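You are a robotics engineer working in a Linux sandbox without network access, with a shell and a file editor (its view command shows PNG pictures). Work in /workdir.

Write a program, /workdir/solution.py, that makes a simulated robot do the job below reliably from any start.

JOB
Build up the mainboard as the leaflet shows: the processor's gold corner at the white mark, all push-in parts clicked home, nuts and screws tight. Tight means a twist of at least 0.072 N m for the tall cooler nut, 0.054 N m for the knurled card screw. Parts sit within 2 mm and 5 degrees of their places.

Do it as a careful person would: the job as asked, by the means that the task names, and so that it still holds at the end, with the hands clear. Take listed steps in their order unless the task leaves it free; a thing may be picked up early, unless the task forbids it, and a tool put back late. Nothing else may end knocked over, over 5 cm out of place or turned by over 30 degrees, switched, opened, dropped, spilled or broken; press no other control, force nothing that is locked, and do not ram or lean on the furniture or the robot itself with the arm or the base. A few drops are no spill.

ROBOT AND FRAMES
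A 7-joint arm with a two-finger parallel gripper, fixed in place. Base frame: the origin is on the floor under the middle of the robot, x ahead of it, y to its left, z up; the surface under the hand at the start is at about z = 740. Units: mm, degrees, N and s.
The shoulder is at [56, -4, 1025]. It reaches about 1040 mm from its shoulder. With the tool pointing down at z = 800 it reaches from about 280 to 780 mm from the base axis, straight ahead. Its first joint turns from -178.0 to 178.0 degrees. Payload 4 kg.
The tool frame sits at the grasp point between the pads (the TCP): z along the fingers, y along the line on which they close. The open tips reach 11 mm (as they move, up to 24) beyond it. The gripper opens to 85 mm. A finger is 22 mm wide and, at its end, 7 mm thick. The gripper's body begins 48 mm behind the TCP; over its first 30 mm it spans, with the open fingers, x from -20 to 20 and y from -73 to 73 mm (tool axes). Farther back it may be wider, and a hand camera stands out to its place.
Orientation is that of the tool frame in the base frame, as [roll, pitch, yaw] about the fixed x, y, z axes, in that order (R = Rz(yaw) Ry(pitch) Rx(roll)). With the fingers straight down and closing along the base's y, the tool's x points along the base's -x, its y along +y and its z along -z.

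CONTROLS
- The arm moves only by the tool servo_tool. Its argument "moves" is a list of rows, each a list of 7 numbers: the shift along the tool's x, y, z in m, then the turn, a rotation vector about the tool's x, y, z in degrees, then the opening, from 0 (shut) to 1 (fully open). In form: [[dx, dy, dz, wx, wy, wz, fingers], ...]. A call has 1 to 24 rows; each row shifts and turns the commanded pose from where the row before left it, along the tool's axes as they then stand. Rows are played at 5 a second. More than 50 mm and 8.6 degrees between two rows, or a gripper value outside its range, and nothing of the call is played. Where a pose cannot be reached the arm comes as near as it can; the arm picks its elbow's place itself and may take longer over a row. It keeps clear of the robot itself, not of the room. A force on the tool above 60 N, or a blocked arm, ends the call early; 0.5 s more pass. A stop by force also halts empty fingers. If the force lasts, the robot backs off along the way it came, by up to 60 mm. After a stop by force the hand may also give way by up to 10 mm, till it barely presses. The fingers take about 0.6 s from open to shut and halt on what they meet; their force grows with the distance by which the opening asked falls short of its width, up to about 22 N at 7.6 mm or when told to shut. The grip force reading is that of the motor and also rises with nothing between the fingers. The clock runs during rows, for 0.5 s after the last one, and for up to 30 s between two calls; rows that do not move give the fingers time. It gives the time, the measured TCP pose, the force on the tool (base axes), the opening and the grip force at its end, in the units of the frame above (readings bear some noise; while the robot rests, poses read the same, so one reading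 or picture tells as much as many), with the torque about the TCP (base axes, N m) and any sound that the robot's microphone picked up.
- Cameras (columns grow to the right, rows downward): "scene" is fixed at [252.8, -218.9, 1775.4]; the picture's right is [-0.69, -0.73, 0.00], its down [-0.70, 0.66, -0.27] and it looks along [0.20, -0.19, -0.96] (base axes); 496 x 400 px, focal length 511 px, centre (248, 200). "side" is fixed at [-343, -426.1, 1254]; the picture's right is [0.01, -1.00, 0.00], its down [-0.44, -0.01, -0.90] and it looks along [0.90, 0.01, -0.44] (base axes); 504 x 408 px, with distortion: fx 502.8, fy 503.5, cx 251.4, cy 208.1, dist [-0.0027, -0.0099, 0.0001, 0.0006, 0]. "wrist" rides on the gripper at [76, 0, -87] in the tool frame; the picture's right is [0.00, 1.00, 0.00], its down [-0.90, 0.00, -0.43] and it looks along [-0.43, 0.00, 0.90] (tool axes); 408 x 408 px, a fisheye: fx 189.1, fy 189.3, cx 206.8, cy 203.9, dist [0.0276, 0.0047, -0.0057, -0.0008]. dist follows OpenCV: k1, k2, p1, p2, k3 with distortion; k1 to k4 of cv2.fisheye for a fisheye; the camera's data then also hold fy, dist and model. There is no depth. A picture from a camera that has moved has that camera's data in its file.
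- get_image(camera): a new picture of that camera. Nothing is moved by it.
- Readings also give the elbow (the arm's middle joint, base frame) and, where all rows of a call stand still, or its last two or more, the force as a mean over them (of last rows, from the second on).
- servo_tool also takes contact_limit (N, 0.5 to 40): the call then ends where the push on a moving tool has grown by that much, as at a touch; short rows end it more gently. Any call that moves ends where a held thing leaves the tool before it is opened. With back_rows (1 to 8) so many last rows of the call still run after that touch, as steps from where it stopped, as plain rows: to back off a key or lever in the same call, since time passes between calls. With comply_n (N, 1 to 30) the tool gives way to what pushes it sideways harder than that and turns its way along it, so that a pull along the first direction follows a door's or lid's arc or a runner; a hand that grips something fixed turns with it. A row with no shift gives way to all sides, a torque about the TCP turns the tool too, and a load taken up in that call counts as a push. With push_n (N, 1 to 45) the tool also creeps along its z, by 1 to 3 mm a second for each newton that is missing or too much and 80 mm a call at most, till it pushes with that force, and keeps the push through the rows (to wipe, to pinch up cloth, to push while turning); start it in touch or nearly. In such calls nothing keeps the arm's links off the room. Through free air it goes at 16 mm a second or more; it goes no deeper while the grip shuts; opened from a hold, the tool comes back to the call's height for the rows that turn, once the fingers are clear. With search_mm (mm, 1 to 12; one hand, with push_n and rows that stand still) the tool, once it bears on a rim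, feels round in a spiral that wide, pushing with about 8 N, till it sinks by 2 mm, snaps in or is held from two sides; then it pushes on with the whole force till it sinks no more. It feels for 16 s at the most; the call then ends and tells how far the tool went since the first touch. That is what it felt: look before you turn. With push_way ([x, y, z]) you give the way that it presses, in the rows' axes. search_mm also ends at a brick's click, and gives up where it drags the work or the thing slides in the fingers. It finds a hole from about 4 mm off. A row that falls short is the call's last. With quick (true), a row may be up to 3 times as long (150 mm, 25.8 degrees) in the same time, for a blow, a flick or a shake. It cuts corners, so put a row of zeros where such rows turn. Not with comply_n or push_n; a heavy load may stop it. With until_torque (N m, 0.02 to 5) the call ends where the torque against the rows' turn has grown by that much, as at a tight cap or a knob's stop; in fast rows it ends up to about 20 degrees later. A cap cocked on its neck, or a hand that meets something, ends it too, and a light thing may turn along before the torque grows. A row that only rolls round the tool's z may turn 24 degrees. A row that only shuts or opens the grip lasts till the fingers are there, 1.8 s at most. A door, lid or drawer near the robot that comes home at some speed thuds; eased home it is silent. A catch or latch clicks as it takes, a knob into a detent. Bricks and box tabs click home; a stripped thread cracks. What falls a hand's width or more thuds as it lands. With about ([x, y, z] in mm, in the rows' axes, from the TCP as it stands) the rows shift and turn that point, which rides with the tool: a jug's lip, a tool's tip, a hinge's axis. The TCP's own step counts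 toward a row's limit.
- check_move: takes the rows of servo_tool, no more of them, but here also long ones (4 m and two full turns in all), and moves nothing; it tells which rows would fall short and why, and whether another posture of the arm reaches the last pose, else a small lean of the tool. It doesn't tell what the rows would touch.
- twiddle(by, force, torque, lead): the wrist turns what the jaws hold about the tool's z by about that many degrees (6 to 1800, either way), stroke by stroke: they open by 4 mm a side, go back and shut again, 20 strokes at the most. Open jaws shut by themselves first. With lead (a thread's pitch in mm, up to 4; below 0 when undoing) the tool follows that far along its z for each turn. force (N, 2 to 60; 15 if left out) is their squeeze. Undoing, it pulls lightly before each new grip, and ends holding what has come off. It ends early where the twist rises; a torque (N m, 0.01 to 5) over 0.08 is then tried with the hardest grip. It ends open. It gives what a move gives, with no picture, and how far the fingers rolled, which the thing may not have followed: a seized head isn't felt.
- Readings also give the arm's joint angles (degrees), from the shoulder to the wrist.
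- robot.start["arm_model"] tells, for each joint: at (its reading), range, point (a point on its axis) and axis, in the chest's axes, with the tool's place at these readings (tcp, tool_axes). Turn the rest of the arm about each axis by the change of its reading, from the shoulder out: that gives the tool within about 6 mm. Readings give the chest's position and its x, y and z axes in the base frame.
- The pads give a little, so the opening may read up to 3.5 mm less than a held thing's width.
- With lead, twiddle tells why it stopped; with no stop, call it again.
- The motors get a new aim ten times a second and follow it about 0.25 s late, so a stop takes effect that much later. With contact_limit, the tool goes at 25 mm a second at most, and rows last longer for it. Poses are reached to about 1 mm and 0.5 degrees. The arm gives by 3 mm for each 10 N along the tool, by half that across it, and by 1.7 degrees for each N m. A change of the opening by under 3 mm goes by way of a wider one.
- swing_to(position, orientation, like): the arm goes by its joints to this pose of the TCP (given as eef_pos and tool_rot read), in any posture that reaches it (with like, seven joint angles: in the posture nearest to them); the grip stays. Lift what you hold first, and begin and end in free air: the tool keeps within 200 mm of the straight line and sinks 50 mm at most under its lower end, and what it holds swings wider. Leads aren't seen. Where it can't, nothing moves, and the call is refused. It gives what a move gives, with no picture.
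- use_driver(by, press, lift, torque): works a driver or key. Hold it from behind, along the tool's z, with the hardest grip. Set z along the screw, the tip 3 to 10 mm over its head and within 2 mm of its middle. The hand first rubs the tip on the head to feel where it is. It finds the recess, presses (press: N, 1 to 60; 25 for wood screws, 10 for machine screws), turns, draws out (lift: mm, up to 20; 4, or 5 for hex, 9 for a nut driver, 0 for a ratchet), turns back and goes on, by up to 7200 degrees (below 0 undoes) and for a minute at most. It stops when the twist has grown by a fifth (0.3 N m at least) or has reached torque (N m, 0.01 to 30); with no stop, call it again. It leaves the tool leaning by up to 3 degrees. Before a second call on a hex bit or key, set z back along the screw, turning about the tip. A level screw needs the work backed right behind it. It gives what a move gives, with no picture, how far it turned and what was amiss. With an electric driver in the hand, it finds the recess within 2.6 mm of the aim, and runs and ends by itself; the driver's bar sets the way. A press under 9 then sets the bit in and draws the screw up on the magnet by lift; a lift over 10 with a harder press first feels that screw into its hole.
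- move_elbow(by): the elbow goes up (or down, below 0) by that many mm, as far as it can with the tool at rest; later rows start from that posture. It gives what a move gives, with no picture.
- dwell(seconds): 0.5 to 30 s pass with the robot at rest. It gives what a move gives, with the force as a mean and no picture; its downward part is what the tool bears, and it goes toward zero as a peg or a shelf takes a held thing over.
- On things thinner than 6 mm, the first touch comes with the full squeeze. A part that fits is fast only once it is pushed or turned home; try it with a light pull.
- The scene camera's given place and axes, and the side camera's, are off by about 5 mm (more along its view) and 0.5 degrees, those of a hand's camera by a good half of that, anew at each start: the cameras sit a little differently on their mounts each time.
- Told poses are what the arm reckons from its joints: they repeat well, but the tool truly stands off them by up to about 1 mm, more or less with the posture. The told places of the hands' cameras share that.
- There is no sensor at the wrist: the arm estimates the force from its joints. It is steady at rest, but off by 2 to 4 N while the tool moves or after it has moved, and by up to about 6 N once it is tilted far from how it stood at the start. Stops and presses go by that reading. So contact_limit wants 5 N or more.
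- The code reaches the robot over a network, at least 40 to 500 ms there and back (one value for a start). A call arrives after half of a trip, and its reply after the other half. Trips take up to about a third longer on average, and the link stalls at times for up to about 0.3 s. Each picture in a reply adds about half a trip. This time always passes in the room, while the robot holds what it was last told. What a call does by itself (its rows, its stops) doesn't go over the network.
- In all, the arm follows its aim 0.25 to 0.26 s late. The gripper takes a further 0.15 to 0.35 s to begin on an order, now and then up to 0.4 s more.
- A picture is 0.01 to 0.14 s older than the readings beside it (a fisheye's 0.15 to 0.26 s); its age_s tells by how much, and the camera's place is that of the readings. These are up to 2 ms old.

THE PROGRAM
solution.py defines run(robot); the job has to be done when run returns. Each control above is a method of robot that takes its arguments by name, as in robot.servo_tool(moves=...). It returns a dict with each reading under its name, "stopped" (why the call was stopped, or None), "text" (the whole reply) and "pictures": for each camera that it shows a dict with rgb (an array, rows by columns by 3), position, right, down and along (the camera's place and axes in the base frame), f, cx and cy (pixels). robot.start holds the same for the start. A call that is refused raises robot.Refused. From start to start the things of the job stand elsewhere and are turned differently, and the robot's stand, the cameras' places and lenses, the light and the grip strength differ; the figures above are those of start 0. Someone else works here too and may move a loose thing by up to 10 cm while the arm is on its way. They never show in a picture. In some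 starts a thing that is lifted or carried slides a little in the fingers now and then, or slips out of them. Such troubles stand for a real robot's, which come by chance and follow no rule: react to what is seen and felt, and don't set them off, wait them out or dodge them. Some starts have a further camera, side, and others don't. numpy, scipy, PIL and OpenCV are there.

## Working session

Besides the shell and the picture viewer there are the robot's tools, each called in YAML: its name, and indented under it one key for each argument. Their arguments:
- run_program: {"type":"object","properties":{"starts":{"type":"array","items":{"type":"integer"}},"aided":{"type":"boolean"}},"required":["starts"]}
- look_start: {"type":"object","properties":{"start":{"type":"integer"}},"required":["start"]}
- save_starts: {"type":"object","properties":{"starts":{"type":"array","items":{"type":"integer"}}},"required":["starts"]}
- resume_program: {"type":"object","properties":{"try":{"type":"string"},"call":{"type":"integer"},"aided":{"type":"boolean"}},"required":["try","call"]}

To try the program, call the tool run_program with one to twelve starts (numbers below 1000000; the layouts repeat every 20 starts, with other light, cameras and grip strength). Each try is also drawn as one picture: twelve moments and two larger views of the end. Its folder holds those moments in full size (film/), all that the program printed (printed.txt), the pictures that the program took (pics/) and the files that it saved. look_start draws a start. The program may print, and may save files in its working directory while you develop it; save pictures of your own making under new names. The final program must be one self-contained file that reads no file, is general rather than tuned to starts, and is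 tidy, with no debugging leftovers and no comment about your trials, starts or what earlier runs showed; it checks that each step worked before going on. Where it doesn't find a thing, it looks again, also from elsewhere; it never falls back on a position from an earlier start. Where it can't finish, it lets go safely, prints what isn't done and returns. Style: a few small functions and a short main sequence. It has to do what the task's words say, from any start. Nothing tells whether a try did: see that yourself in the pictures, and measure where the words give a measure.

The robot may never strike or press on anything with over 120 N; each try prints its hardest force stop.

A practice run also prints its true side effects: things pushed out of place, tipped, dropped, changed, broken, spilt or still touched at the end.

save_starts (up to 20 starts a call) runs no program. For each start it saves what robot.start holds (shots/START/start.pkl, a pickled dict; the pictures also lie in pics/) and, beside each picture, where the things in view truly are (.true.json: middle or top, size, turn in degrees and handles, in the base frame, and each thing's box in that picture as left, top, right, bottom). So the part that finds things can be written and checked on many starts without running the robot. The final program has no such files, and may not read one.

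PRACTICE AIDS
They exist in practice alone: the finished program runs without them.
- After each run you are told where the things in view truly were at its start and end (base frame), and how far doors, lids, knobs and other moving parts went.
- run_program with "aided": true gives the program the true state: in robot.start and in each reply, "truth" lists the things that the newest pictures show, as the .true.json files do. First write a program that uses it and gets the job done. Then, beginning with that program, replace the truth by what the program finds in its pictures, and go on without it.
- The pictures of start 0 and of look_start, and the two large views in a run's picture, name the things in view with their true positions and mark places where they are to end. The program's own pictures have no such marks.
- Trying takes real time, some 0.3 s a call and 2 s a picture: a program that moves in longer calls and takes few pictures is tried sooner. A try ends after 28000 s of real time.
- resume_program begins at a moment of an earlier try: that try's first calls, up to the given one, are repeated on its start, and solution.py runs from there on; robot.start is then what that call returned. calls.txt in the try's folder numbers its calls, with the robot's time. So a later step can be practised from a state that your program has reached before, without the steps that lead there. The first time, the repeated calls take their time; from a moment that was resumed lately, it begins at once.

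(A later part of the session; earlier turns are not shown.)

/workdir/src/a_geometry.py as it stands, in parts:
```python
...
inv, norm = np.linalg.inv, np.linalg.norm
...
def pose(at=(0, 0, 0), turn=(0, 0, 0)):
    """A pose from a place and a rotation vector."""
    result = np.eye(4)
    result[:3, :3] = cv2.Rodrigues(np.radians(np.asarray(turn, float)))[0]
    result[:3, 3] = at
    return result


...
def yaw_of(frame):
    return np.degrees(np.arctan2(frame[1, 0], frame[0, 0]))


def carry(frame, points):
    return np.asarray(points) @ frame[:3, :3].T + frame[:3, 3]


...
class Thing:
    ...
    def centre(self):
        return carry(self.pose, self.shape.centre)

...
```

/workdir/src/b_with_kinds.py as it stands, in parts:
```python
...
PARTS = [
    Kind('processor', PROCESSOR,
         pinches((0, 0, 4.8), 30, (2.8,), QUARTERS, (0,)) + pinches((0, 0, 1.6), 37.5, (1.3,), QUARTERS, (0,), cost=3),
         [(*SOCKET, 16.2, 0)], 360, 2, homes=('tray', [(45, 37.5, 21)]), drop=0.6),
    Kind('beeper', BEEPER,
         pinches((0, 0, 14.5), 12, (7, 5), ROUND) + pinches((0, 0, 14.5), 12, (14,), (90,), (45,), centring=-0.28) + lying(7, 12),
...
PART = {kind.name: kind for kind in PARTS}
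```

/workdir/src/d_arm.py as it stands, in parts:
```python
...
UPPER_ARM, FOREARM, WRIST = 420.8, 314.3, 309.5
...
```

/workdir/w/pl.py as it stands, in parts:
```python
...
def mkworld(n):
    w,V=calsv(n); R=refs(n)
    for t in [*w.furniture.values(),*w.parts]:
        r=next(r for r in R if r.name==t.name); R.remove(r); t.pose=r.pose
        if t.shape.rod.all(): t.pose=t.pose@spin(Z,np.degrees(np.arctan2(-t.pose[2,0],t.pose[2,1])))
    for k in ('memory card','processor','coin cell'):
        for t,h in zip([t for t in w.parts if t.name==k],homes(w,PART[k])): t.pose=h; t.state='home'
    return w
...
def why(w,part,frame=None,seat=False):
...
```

```bash
cd /workdir; grep -n "PLAN nut" runs/011_start2*/log.txt | cut -c1-200; awk '/PLAN nut/{c++} c==1' runs/011_start24/log.txt | cut -c1-520 | tail -45
```

```text
runs/011_start24/log.txt:684:PLAN nut [ 171.3 -160.4   19. ] up [0.0, 0.0, 1.0] -> seat cost 0.0+0.3+0.3 w15.7 z [-0.0, 0.0, -1.0] legs 0 [] cpu 1
runs/011_start24/log.txt:731:PLAN nut [ 226.3 -153.6   18.9] up [0.0, 0.0, 1.0] -> seat cost 0.0+0.3+0.3 w15.7 z [0.0, 0.0, -1.0] legs 0 [] cpu 1
runs/011_start25/log.txt:545:PLAN nut [ 120.9 -187.7   19. ] up [0.0, 0.0, 1.0] -> seat cost 0.0+0.6+0.3 w15.7 z [-0.0, -0.0, -1.0] legs 0 [] cpu 1
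   #536 t879 dwell 0  [ 171.6 -160.7  118.1] F [0.4 0.4 0.6] w 28.1 j3 -3 mean force: [0.45, 0.36, 0.46]
   #537 picture 87
confirm nut True q0.56 gain1.64 moved [-0.5  0.5 -0.3] [0.  0.1 0. ]
   #538 t881 servo_tool 1  [ 170.5 -160.2   89. ] F [0.2 0.8 0.4] w 28.1 j3 -2 joints allow a turn about the tool's z of: [210.0, -240.0]
   #539 t882 dwell 0  [ 170.4 -160.3   89.2] F [0.2 1.2 0.9] w 28.1 j3 -2 mean force: [0.27, 0.92, 0.57]
   #540 t883 servo_tool 1  [ 171.  -160.1   88.1] F [-1.   0.2  0.3] w 28.1 j3 -2 joints allow a turn about the tool's z of: [210.0, -240.0]
   #541 t885 servo_tool 1 {'contact_limit': 9} [ 171.1 -159.8   52.6] F [-0.1 -0.1  0.9] w 28.1 j3 -2 joints allow a turn about the tool's z of: [210.0, -240.0]
   #542 t886 dwell 0  [ 171.2 -159.8   52.9] F [-0.2 -0.7  0.2] w 28.1 j3 -2 mean force: [-0.29, -0.48, 0.43]
   #543 t887 servo_tool 1  [ 171.2 -159.6   53.6] F [ 0.7 -0.4 -0.1] w 28.1 j3 -2 joints allow a turn about the tool's z of: [210.0, -240.0]
   #544 t889 servo_tool 3  [ 171.1 -159.8   53.7] F [1.2 0.5 0.2] w 16.1 j3 -2 mean force: [1.43, 0.18, 0.08] | joints allow a turn about the tool's z of: [210.0, -240.0]
   #545 t890 servo_tool 1 {'contact_limit': 20} [ 170.9 -160.    73.6] F [0.6 0.1 0.7] w 16.1 j3 -2 joints allow a turn about the tool's z of: [210.0, -240.0]
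   #546 t894 servo_tool 9  [ -2.9  29.1 154.1] F [ 0.   1.3 -0.2] w 16.1 j3 6 joints allow a turn about the tool's z of: [130.0, -290.0]
   #547 t895 dwell 0  [ -3.1  29.1 154. ] F [ 0.   0.9 -0.1] w 16.1 j3 6 mean force: [-0.11, 0.86, -0.17]
   #548 picture 88
held nut slid [-0.7  0.2  1.3] [-0.4  0.5  0. ] anchor [0. 0. 0.]
   #549 t896 servo_tool 2  [-2.2 27.2 99.8] F [ 0.8  0.8 -0.1] w 16.1 j3 6 joints allow a turn about the tool's z of: [140.0, -290.0]
   #550 t897 dwell 0  [ -2.   27.1 100.1] F [ 0.9  0.5 -0.4] w 16.1 j3 6 mean force: [0.99, 0.61, -0.42]
   #551 picture 89
held nut slid [-0.3 -0.2  0.2] [ 0. -0. -0.] anchor [-0.1  0.1  0.3]
   #552 t899 servo_tool 1  [-3.2 28.3 92. ] F [0.4 1.4 0.6] w 16.1 j3 6 joints allow a turn about the tool's z of: [140.0, -290.0]
   #553 t900 dwell 0  [-3.1 28.3 92.1] F [0.2 1.3 1. ] w 16.1 j3 6 mean force: [0.25, 1.5, 0.81]
   #554 t901 servo_tool 1  [-3.2 26.9 92.9] F [0.8 0.9 1.2] w 16.1 j3 6 joints allow a turn about the tool's z of: [140.0, -290.0]
   #555 t903 servo_tool 1 {'contact_limit': 6} [-3.4 27.7 83.7] F [1.  1.  0.2] w 16.1 j3 6 joints allow a turn about the tool's z of: [140.0, -290.0] | stopped in row 1: the force on the tool changed by as much as was asked; the commanded pose now lies on the row's line, as far along as the tool got
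touch at 3.1
   #556 t904 servo_tool 5 {'push_n': 5, 'push_way': [0.01396218033914527, 0.008725684870680912, 0.9998644507850624]} [-3.2 27.7 83.7] F [1.1 2.7 4.6] w 16.1 j3 6 mean force: [1.15, 2.99, 4.68] | joints allow a turn about the tool's z of: [140.0, -290.0]
push 5 at 3.1
   #557 t906 servo_tool 5 {'push_n': 10, 'push_way': [0.01396218033914527, 0.008725684870680912, 0.9998644507850624]} [-3.2 27.7 83.7] F [-0.4  3.8  9.4] w 16.1 j3 6 mean force: [0.1, 3.76, 8.76] | joints allow a turn about the tool's z of: [140.0, -290.0]
push 10 at 3.1
   #558 t964 twiddle 0 {'by': 720, 'force': 15, 'torque': 0.0936, 'lead': 1.0} [-3.9 27.2 81.7] F [-0.7  0.3  0.8] w 24.4 j3 24 mean force: [-0.58, 0.68, 0.58] | fingers rolled: 720.0 | strokes: 6
twiddled at 1.1
   #559 t1022 twiddle 0 {'by': 720, 'force': 15, 'torque': 0.0936, 'lead': 1.0} [-4.  26.9 80.4] F [0.1 0.2 0.5] w 24.4 j3 27 mean force: [-0.05, 0.19, 0.71] | fingers rolled: 720.0 | strokes: 6
twiddled at -0.2
   #560 t1080 twiddle 0 {'by': 720, 'force': 15, 'torque': 0.0936, 'lead': 1.0} [-2.9 26.8 78.4] F [0.8 0.  0.3] w 24.8 j3 27 mean force: [0.79, 0.29, 0.33] | fingers rolled: 720.0 | strokes: 6
twiddled at -2.2
   #561 t1081 servo_tool 3  [-2.9 26.8 78.4] F [ 0.4  0.4 -0.1] w 27.6 j3 27 mean force: [0.5, 0.35, -0.01] | joints allow a turn about the tool's z of: [140.0, -290.0]
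   #562 t1082 servo_tool 1  [ -3.8  26.4 114. ] F [-0.1 -0.6  1.7] w 27.6 j3 29 joints allow a turn about the tool's z of: [140.0, -290.0]
   #563 t1083 servo_tool 1  [ -3.7  26.7 113.6] F [ 0.1 -0.2  0.8] w 27.6 j3 29 mean force: [-0.12, -0.18, 0.77] | joints allow a turn about the tool's z of: [140.0, -290.0]
   #564 t1085 swing_to 0  [-55.5  27.2 125.4] F [0.1 0.9 0.8] w 27.6 j3 0 
   #565 t1086 servo_tool 1  [-55.6  27.  124.9] F [0.2 0.8 0.6] w 27.6 j3 0 mean force: [0.08, 1.02, 0.82] | joints allow a turn about the tool's z of: [130.0, -290.0]
   #566 t1087 dwell 0  [-55.5  27.1 125.1] F [-0.5  1.3  0.5] w 27.6 j3 0 mean force: [-0.16, 1.14, 0.44]
   #567 picture 90
   #568 t1092 servo_tool 21  [ 40.9   2.9 124.7] F [ 0.2 -0.5  1. ] w 27.6 j3 -18 joints allow a turn about the tool's z of: [290.0, -140.0]
   #569 t1094 dwell 0  [ 40.7   2.9 124.5] F [ 0.  -0.2  1.4] w 27.6 j3 -18 mean force: [-0.05, -0.34, 1.2]
   #570 picture 91
MEASURED nut [-3.6 27.9 25.6] [ 0.1 -0.3  0. ] q0.45
```

```bash
cd /workdir; cat runs/011_start24/printed.txt | tail -20; grep -c . runs/011_start24/calls.txt; tail -5 runs/011_start24/calls.txt | cut -c1-300; cat shots/0/pics/000_scene.true.json | head -c 2500
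```

```text
the coin cell is not where it was
the arm did not get where it was sent
t call last):
  File "solution.py", line 1444, in run
    try: move(world,part,[world.board.pose@pose((x,y,z),yaw*Z)])
         ~~~~^^^^^^^^^^^^^^^^^^^^^^^^^^^^^^^^^^^^^^^^^^^^^^^^^^^
  File "solution.py", line 1344, in move
    return install(world, part, put)
  File "solution.py", line 1405, in install
    tool=bring_over(world,put.frame,kind.depth+3,world.board)
  File "solution.py", line 1316, in bring_over
    world.travel(world.raised(goal @ inv(world.held[1]), 100))
    ~~~~~~~~~~~~^^^^^^^^^^^^^^^^^^^^^^^^^^^^^^^^^^^^^^^^^^^^^^
  File "solution.py", line 886, in travel
    raise Trouble('the arm did not get where it was sent')
<run_path>.Trouble: the arm did not get where it was sent

621
617 1332.6 s servo_tool
618 1334.8 s servo_tool
619 1336.3 s servo_tool
620 1337.4 s servo_tool
621 1340.8 s swing_to
{"time_s": 0.0, "things": [{"name": "processor", "centre": [226.0, -580.0, 763.0], "size": [38.0, 38.0, 5.0], "yaw": -135.0, "tilt": 0, "foot_top_z": [761.0, 766.0], "box": [375, 220, 395, 238]}, {"name": "processor heat sink", "centre": [560.0, -167.0, 757.0], "size": [132.0, 55.0, 34.0], "yaw": -136.0, "tilt": 0, "foot_top_z": [740.0, 774.0], "box": [92, 233, 158, 264]}, {"name": "coin cell", "centre": [288.0, -528.0, 763.0], "size": [20.0, 20.0, 3.0], "yaw": -135.0, "tilt": 0, "foot_top_z": [761.0, 764.0], "box": [341, 219, 351, 229]}, {"name": "beeper", "centre": [417.0, -505.0, 758.0], "size": [12.0, 12.0, 15.0], "yaw": -15.0, "tilt": 0, "foot_top_z": [751.0, 766.0], "box": [291, 184, 296, 192]}, {"name": "tall cooler nut", "centre": [242.0, -411.0, 759.0], "size": [16.0, 16.0, 38.0], "yaw": -170.0, "tilt": 0, "foot_top_z": [740.0, 778.0], "box": [317, 275, 326, 284]}, {"name":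 "tall cooler nut", "centre": [179.0, -435.0, 759.0], "size": [16.0, 16.0, 38.0], "yaw": 159.0, "tilt": 0, "foot_top_z": [740.0, 778.0], "box": [348, 290, 358, 299]}, {"name": "small cooler fan", "centre": [716.0, -157.0, 747.0], "size": [50.0, 50.0, 15.0], "yaw": 141.0, "tilt": 0, "foot_top_z": [740.0, 755.0], "box": [60, 186, 86, 212]}, {"name": "square chipset heat sink", "centre": [558.0, -65.0, 748.0], "size": [35.0, 35.0, 17.0], "yaw": -154.0, "tilt": 0, "foot_top_z": [740.0, 757.0], "box": [72, 273, 98, 297]}, {"name": "long regulator heat sink", "centre": [443.0, -147.0, 751.0], "size": [70.0, 14.0, 22.0], "yaw": -8.0, "tilt": 0, "foot_top_z": [740.0, 762.0], "box": [141, 282, 167, 316]}, {"name": "long memory card", "centre": [367.0, -633.0, 763.0], "size": [133.0, 4.0, 30.0], "yaw": -133.0, "tilt": 0, "foot_top_z": [748.0, 778.0], "box": [321, 161, 387, 167]}, {"name": "long memory card", "centre": [390.0, -655.0, 763.0], "size": [133.0, 4.0, 30.0], "yaw": -133.0, "tilt": 0, "foot_top_z": [748.0, 778.0], "box": [320, 147, 385, 153]}, {"name": "long memory card", "centre": [414.0, -677.0, 763.0], "size": [133.0, 4.0, 30.0], "yaw": -133.0, "tilt": 0, "foot_top_z": [748.0, 778.0], "box": [319, 133, 384, 139]}, {"name": "graphics card", "centre": [708.0, -334.0, 785.0], "size": [18.0, 167.0, 74.0], "yaw": -22.0, "tilt": 0, "foot_top_z": [748.0, 821.0], "box": [93, 119, 175, 160]}, {"name": "knurled card screw", "centre": [321.0, -460.0, 751.0], "size": [13.0, 13.0, 22.0], "yaw": -151.0, "tilt": 0, "foot_top_z": [740.0, 762.0], "box": [306, 232, 313, 240]}, {"name": "networ
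```

```bash
cd /workdir/w; export OMP_NUM_THREADS=1 OPENBLAS_NUM_THREADS=1; cat > g2.py <<'EOF'
from pl import *
for n in (0,1):
    w=mkworld(n)
    for kind in PARTS[:-1]:
        for part,(x,y,z,yaw) in zip([p for p in w.parts if p.kind is kind],kind.seats): part.pose=w.board.pose@P(x,y,z,yaw); part.state='seated'
    B=inv(w.board.pose); print(n,'leaflet',(B@w.leaflet.pose)[:3,3],yaw_of(B@w.leaflet.pose),'shoulder',carry(B,w.arm.shoulder))
    for part,(x,y,z,yaw) in zip(w.parts[-2:],PART['screw'].seats):
        seat=w.board.pose@P(x,y,z,yaw); print(' screw',carry(B,part.centre()),part.pose[2,:3],'reach',norm((seat[:3,3]-w.arm.shoulder)[:2]),why(w,part),why(w,part,seat,True))
        g=part.kind.grasps[0]; t=seat@g.tool; print('  wrist',norm(t[:3,3]-WRIST*t[:3,2]-w.arm.shoulder),g.tool[2,2])
EOF
python3 g2.py
```

```text
0 leaflet [ -5.98 263.12   0.02] 0.4132426110919683 shoulder [   8.28 -562.82  284.88]
 screw [148.01 -53.01  11.16] [-0.  0.  1.] reach 711.7037652949408 {'OK': 208, 'reach': 50, 'other': 4, 'closed fan0': 7, 'closed fan4': 1, 'closed memory card0': 21, 'closed processor sink0': 1, 'self': 4, 'closed tray0': 5, 'closed tray1': 1, 'closed table0': 2} {'other': 24, 'OK': 122, 'self': 28, 'reach': 128, 'closed network card4': 2}
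  wrist 725.1370280746884 -1.0
 screw [260.92  12.25   5.87] [-0.    1.    0.02] reach 703.6835655699876 {'reach': 223, 'OK': 14, 'closed table0': 20, 'closed tray0': 7, 'closed tray1': 2, 'closed tray2': 2} {'OK': 150, 'other': 8, 'reach': 124, 'self': 20, 'closed graphics card4': 2}
  wrist 717.2650163326866 -1.0
1 leaflet [ 50.61 247.16  -0.04] 13.492150926359919 shoulder [ -92.26 -512.46  285.42]
 screw [163.49 -63.48   9.93] [ 0.    0.02 -1.  ] reach 650.903642012194 {'reach': 22, 'closed memory card0': 6, 'closed processor sink0': 2, 'closed nut0': 5, 'closed table0': 8, 'OK': 16, 'closed tray1': 1} {'OK': 190, 'self': 16, 'reach': 87, 'other': 10, 'closed network card4': 1}
  wrist 665.4673667586425 -1.0
 screw [272.58 -71.1   17.4 ] [-0.  0.  1.] reach 651.5748075019922 {'OK': 222, 'reach': 62, 'other': 6, 'closed nut0': 5, 'self': 2, 'closed tray0': 5, 'closed table0': 2} {'OK': 186, 'self': 16, 'reach': 89, 'other': 12, 'closed graphics card4': 1}
  wrist 666.12086476286 -1.0
```

```bash
cd /workdir; for r in 24 25; do grep -E "^PLAN|^touch|^push|^finger|heard|^MEAS|TROUBLE" runs/011_start$r/log.txt | sed -E 's/^   #[0-9]+ t[0-9]+ .*(heard: [a-z, ]+).*/<\1>/; s/^PLAN ([a-z ]+) \[.*->(.{6}).*/\n\1 \2/' | tr '\n' ';' | sed 's/;;/\n/g; s/push //g; s/finger /f/g' | cut -c1-420; echo; done; grep -h "servo_tool 3 " runs/011_start24/log.txt | awk '{for(i=1;i<=NF;i++) if($i=="w") printf "%s ",$(i+1)}'; grep -h -m2 "heard" runs/011_start24/log.txt | cut -c1-500
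```

```text
;processor  seat 
graphics card  [ 281
processor  seat ;MEASURED processor [51.7 28.4 16. ] [-1.   0.5 -0.2] q0.49;ftouch 1.2;f8 at 1.0;f15 at 0.8;f25 at 0.4;f35 at 0.3;f45 at 0.1;MEASURED processor [52.5 28.5 16.4] [-0.7 -0.2 -0. ] q0.45
beeper  seat 
network card  [-261
beeper  seat ;touch at 3.0;5 at 0.4;<heard: snap>;10 at -0.1;16 at -0.2;24 at -4.0;<heard: pop>;MEASURED beeper [ -48.5 -103.6   12.4] [-0.7  0.6 -0. ] q0.44;<heard: snap >;ftouch 2.5;f8 at 2.4;f15 at 2.3;f25 at 2.2;f35 at 2.2;f45 at 2.1;MEASURED beeper [ -48.1 -104.    12.2] [-0.9  0.4 -0. ] q0.43
coin cell  seat ;TROUBLE the coin cell is not where it was
regulator sink  seat ;<heard: snap >;touch at -0.8;5 at -0.8;10 at -0.8;16 at -0.9;24 at -1.0;MEASURED regulator sink [52.  79.8 13.2] [ 0.6  0.6 -0.3] q0.47;ftouch 0.0;f8 at 0.0;f15 at 0.0;f25 at -0.1;f35 at -0.1;f45 at -0.2;MEASURED regulator sink [52.2 80.  12.9] [-0.1  1.  -0.6] q0.44
chipset sink  seat 
chipset sink  seat ;<heard: snap >;touch at -0.7;5 at -0.7;10 at -0.7;16 at -0.7;24 at -0.9;MEASURED chipset sink [-75.7 -62.2  13.6] [-0.2 -0.3 -0.2] q0.45;ftouch 0.5;f8 at 0.5;f15 at 0.5;f25 at 0.4;f35 at 0.4;f45 at 0.4;MEASURED chipset sink [-75.8 -62.1  13.6] [-0.6  0.3 -0.3] q0.46
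memory card  seat ;touch at 4.5;5 at 4.6;10 at 3.7;16 at 2.3;<heard: snap>;24 at -2.2;MEASURED memory card [ 45.5 -42.8  10.5] [-2.6 -0.8  0.1] q0.33;ftouch -0.6;f8 at -0.8;f15 at -1.0;f25 at -1.4;f35 at -1.6;f45 at -1.9;MEASURED memory card [ 44.9 -43.3  11.2] [-5.  -0.6  0.1] q0.40
memory card  seat ;touch at 9.2;5 at 9.1;10 at 5.4;16 at 3.7;<heard: snap>;24 at -0.8;MEASURED memory card [ 45.1 -62.9  10.4] [-1.9 -0.8  0.1] q0.34;ftouch -0.5;f8 at -0.7;f15 at -0.9;f25 at -1.4;f35 at -1.6;f45 at -1.8;MEASURED memory card [ 44.8 -63.3  11.7] [-4.8 -0.2  0. ] q0.47
memory card  seat ;touch at 11.6;5 at 9.7;10 at 5.9;16 at 4.6;<heard: snap>;24 at 0.2;MEASURED memory card [ 45.4 -82.9  11. ] [-2.8 -0.6  0.1] q0.37;ftouch -0.6;f8 at -0.8;f15 at -1.0;f25 at -1.2;f35 at -1.4;f45 at -1.8;MEASURED memory card [ 45.8 -81.3  10.4] [-0.4 -0.5  0. ] q0.39
processor sink  seat ;touch at 1.5;5 at 1.5;10 at 1.5;16 at 1.5;24 at 1.4;MEASURED processor sink [51.9 27.8 21.3] [-0.1  0.1  0.2] q0.53;ftouch 1.1;f8 at 1.0;f15 at 1.0;f25 at 1.0;f35 at 0.9;f45 at 0.9;MEASURED processor sink [51.8 27.9 21.2] [-0.3 -0.   0.2] q0.52
nut  seat ;touch at 3.1;5 at 3.1;10 at 3.1;MEASURED nut [-3.6 27.9 25.6] [ 0.1 -0.3  0. ] q0.45
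nut  seat ;touch at 5.2;5 at 5.2;10 at 5.2;MEASURED nut [107.9  28.1  25.6] [ 0.2 -0.   0. ] q0.42
fan  seat ;TROUBLE the arm did not get where it was sent;

;processor  seat ;MEASURED processor [52.  28.  16.5] [-1.3 -0.3  0.2] q0.43;ftouch 0.8;f8 at 0.6;f15 at 0.4;f25 at 0.2;f35 at 0.0;f45 at -0.1;MEASURED processor [52.5 28.5 16.6] [-0.7  0.   0. ] q0.43
beeper  seat 
graphics card  [ 303
beeper  seat ;touch at 4.1;5 at 4.0;10 at 3.9;16 at 3.3;24 at 0.3;MEASURED beeper [ -47.7 -104.9    8.8] [-0.1  0.2 -0. ] q0.18;ftouch 3.8;f8 at 2.5;f15 at 1.9;f25 at 1.7;f35 at 1.4;f45 at 0.9;MEASURED beeper [ -46.5 -102.1    9.1] [-0.4 -0.1  0. ] q0.19
coin cell  seat ;TROUBLE the coin cell is not where it was
regulator sink  seat ;<heard: snap >;touch at -0.8;5 at -0.8;10 at -0.8;16 at -0.8;24 at -0.8;MEASURED regulator sink [52.  80.1 14.1] [-0.1  0.9  0.5] q0.43;ftouch 0.1;f8 at 0.0;f15 at 0.0;f25 at 0.0;f35 at -0.1;f45 at -0.1;MEASURED regulator sink [52.1 80.1 13.9] [-0.3 -1.2  0.2] q0.45
chipset sink  seat ;<heard: snap >;touch at -0.2;5 at -0.2;10 at -0.2;16 at -0.3;24 at -0.4;MEASURED chipset sink [-76.  -62.   14.4] [-0.5  1.1 -0. ] q0.50;ftouch 0.3;f8 at 0.3;f15 at 0.3;f25 at 0.2;f35 at 0.2;f45 at 0.1;MEASURED chipset sink [-76.1 -61.8  14.5] [ 0.1  0.9 -0. ] q0.49
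memory card  seat 
memory card  seat 
memory card  seat ;TROUBLE the memory card is not where it was
memory card  seat 
memory card  seat 
memory card  seat 
memory card  seat ;TROUBLE the memory card is not where it was
memory card  seat ;touch at 7.4;5 at 6.4;10 at 5.5;16 at 3.8;<heard: snap>;24 at 0.0;MEASURED memory card [ 46.  -80.9  16.6] [ 0.9 -1.5  0.1] q0.36;ftouch -0.5;f8 at -0.6;f15 at -0.8;f25 at -1.4;f35 at -1.8;f45 at -1.9;MEASURED memory card [ 50.2 -82.8   9.9] [-3.4 -0.8  0.2] q0.33
processor sink  seat ;touch at 1.3;5 at 1.3;10 at 1.2;16 at 1.2;24 at 0.9;MEASURED processor sink [52.1 29.  22. ] [-0.   0.1  0.1] q0.51;ftouch 0.9;f8 at 0.8;f15 at 0.8;f25 at 0.8;f35 at 0.8;f45 at 0.7;MEASURED processor sink [52.1 29.  21.9] [-0.1 -0.1  0.1] q0.54
nut  seat ;TROUBLE the nut is no longer in the hand;

54.0 67.2 30.8 42.0 16.1 28.1 12.0 24.4 13.9 25.9 35.2 46.8 4.0 16.1 4.0 10.0 4.0 9.6 52.0 64.3 16.1 27.6 16.1 27.6 49.9    #194 t329 servo_tool 5 {'push_n': 10, 'push_way': [-0.21132479645538862, -0.0017059116855773996, 0.9774144055969349]} [ -46.3 -105.3   49. ] F [-3.   2.4 10.6] w 12.0 j3 -38 mean force: [-2.88, 2.92, 8.91] | joints allow a turn about the tool's z of: [300.0, -170.0] | heard: snap
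   #197 t335 servo_tool 3  [ -47.3 -104.6   44.7] F [1.6 1.4 1.9] w 24.4 j3 -37 mean force: [1.49, 1.46, 2.13] | joints allow a turn about the tool's z of: [300.0, -170.0] | heard: pop
```

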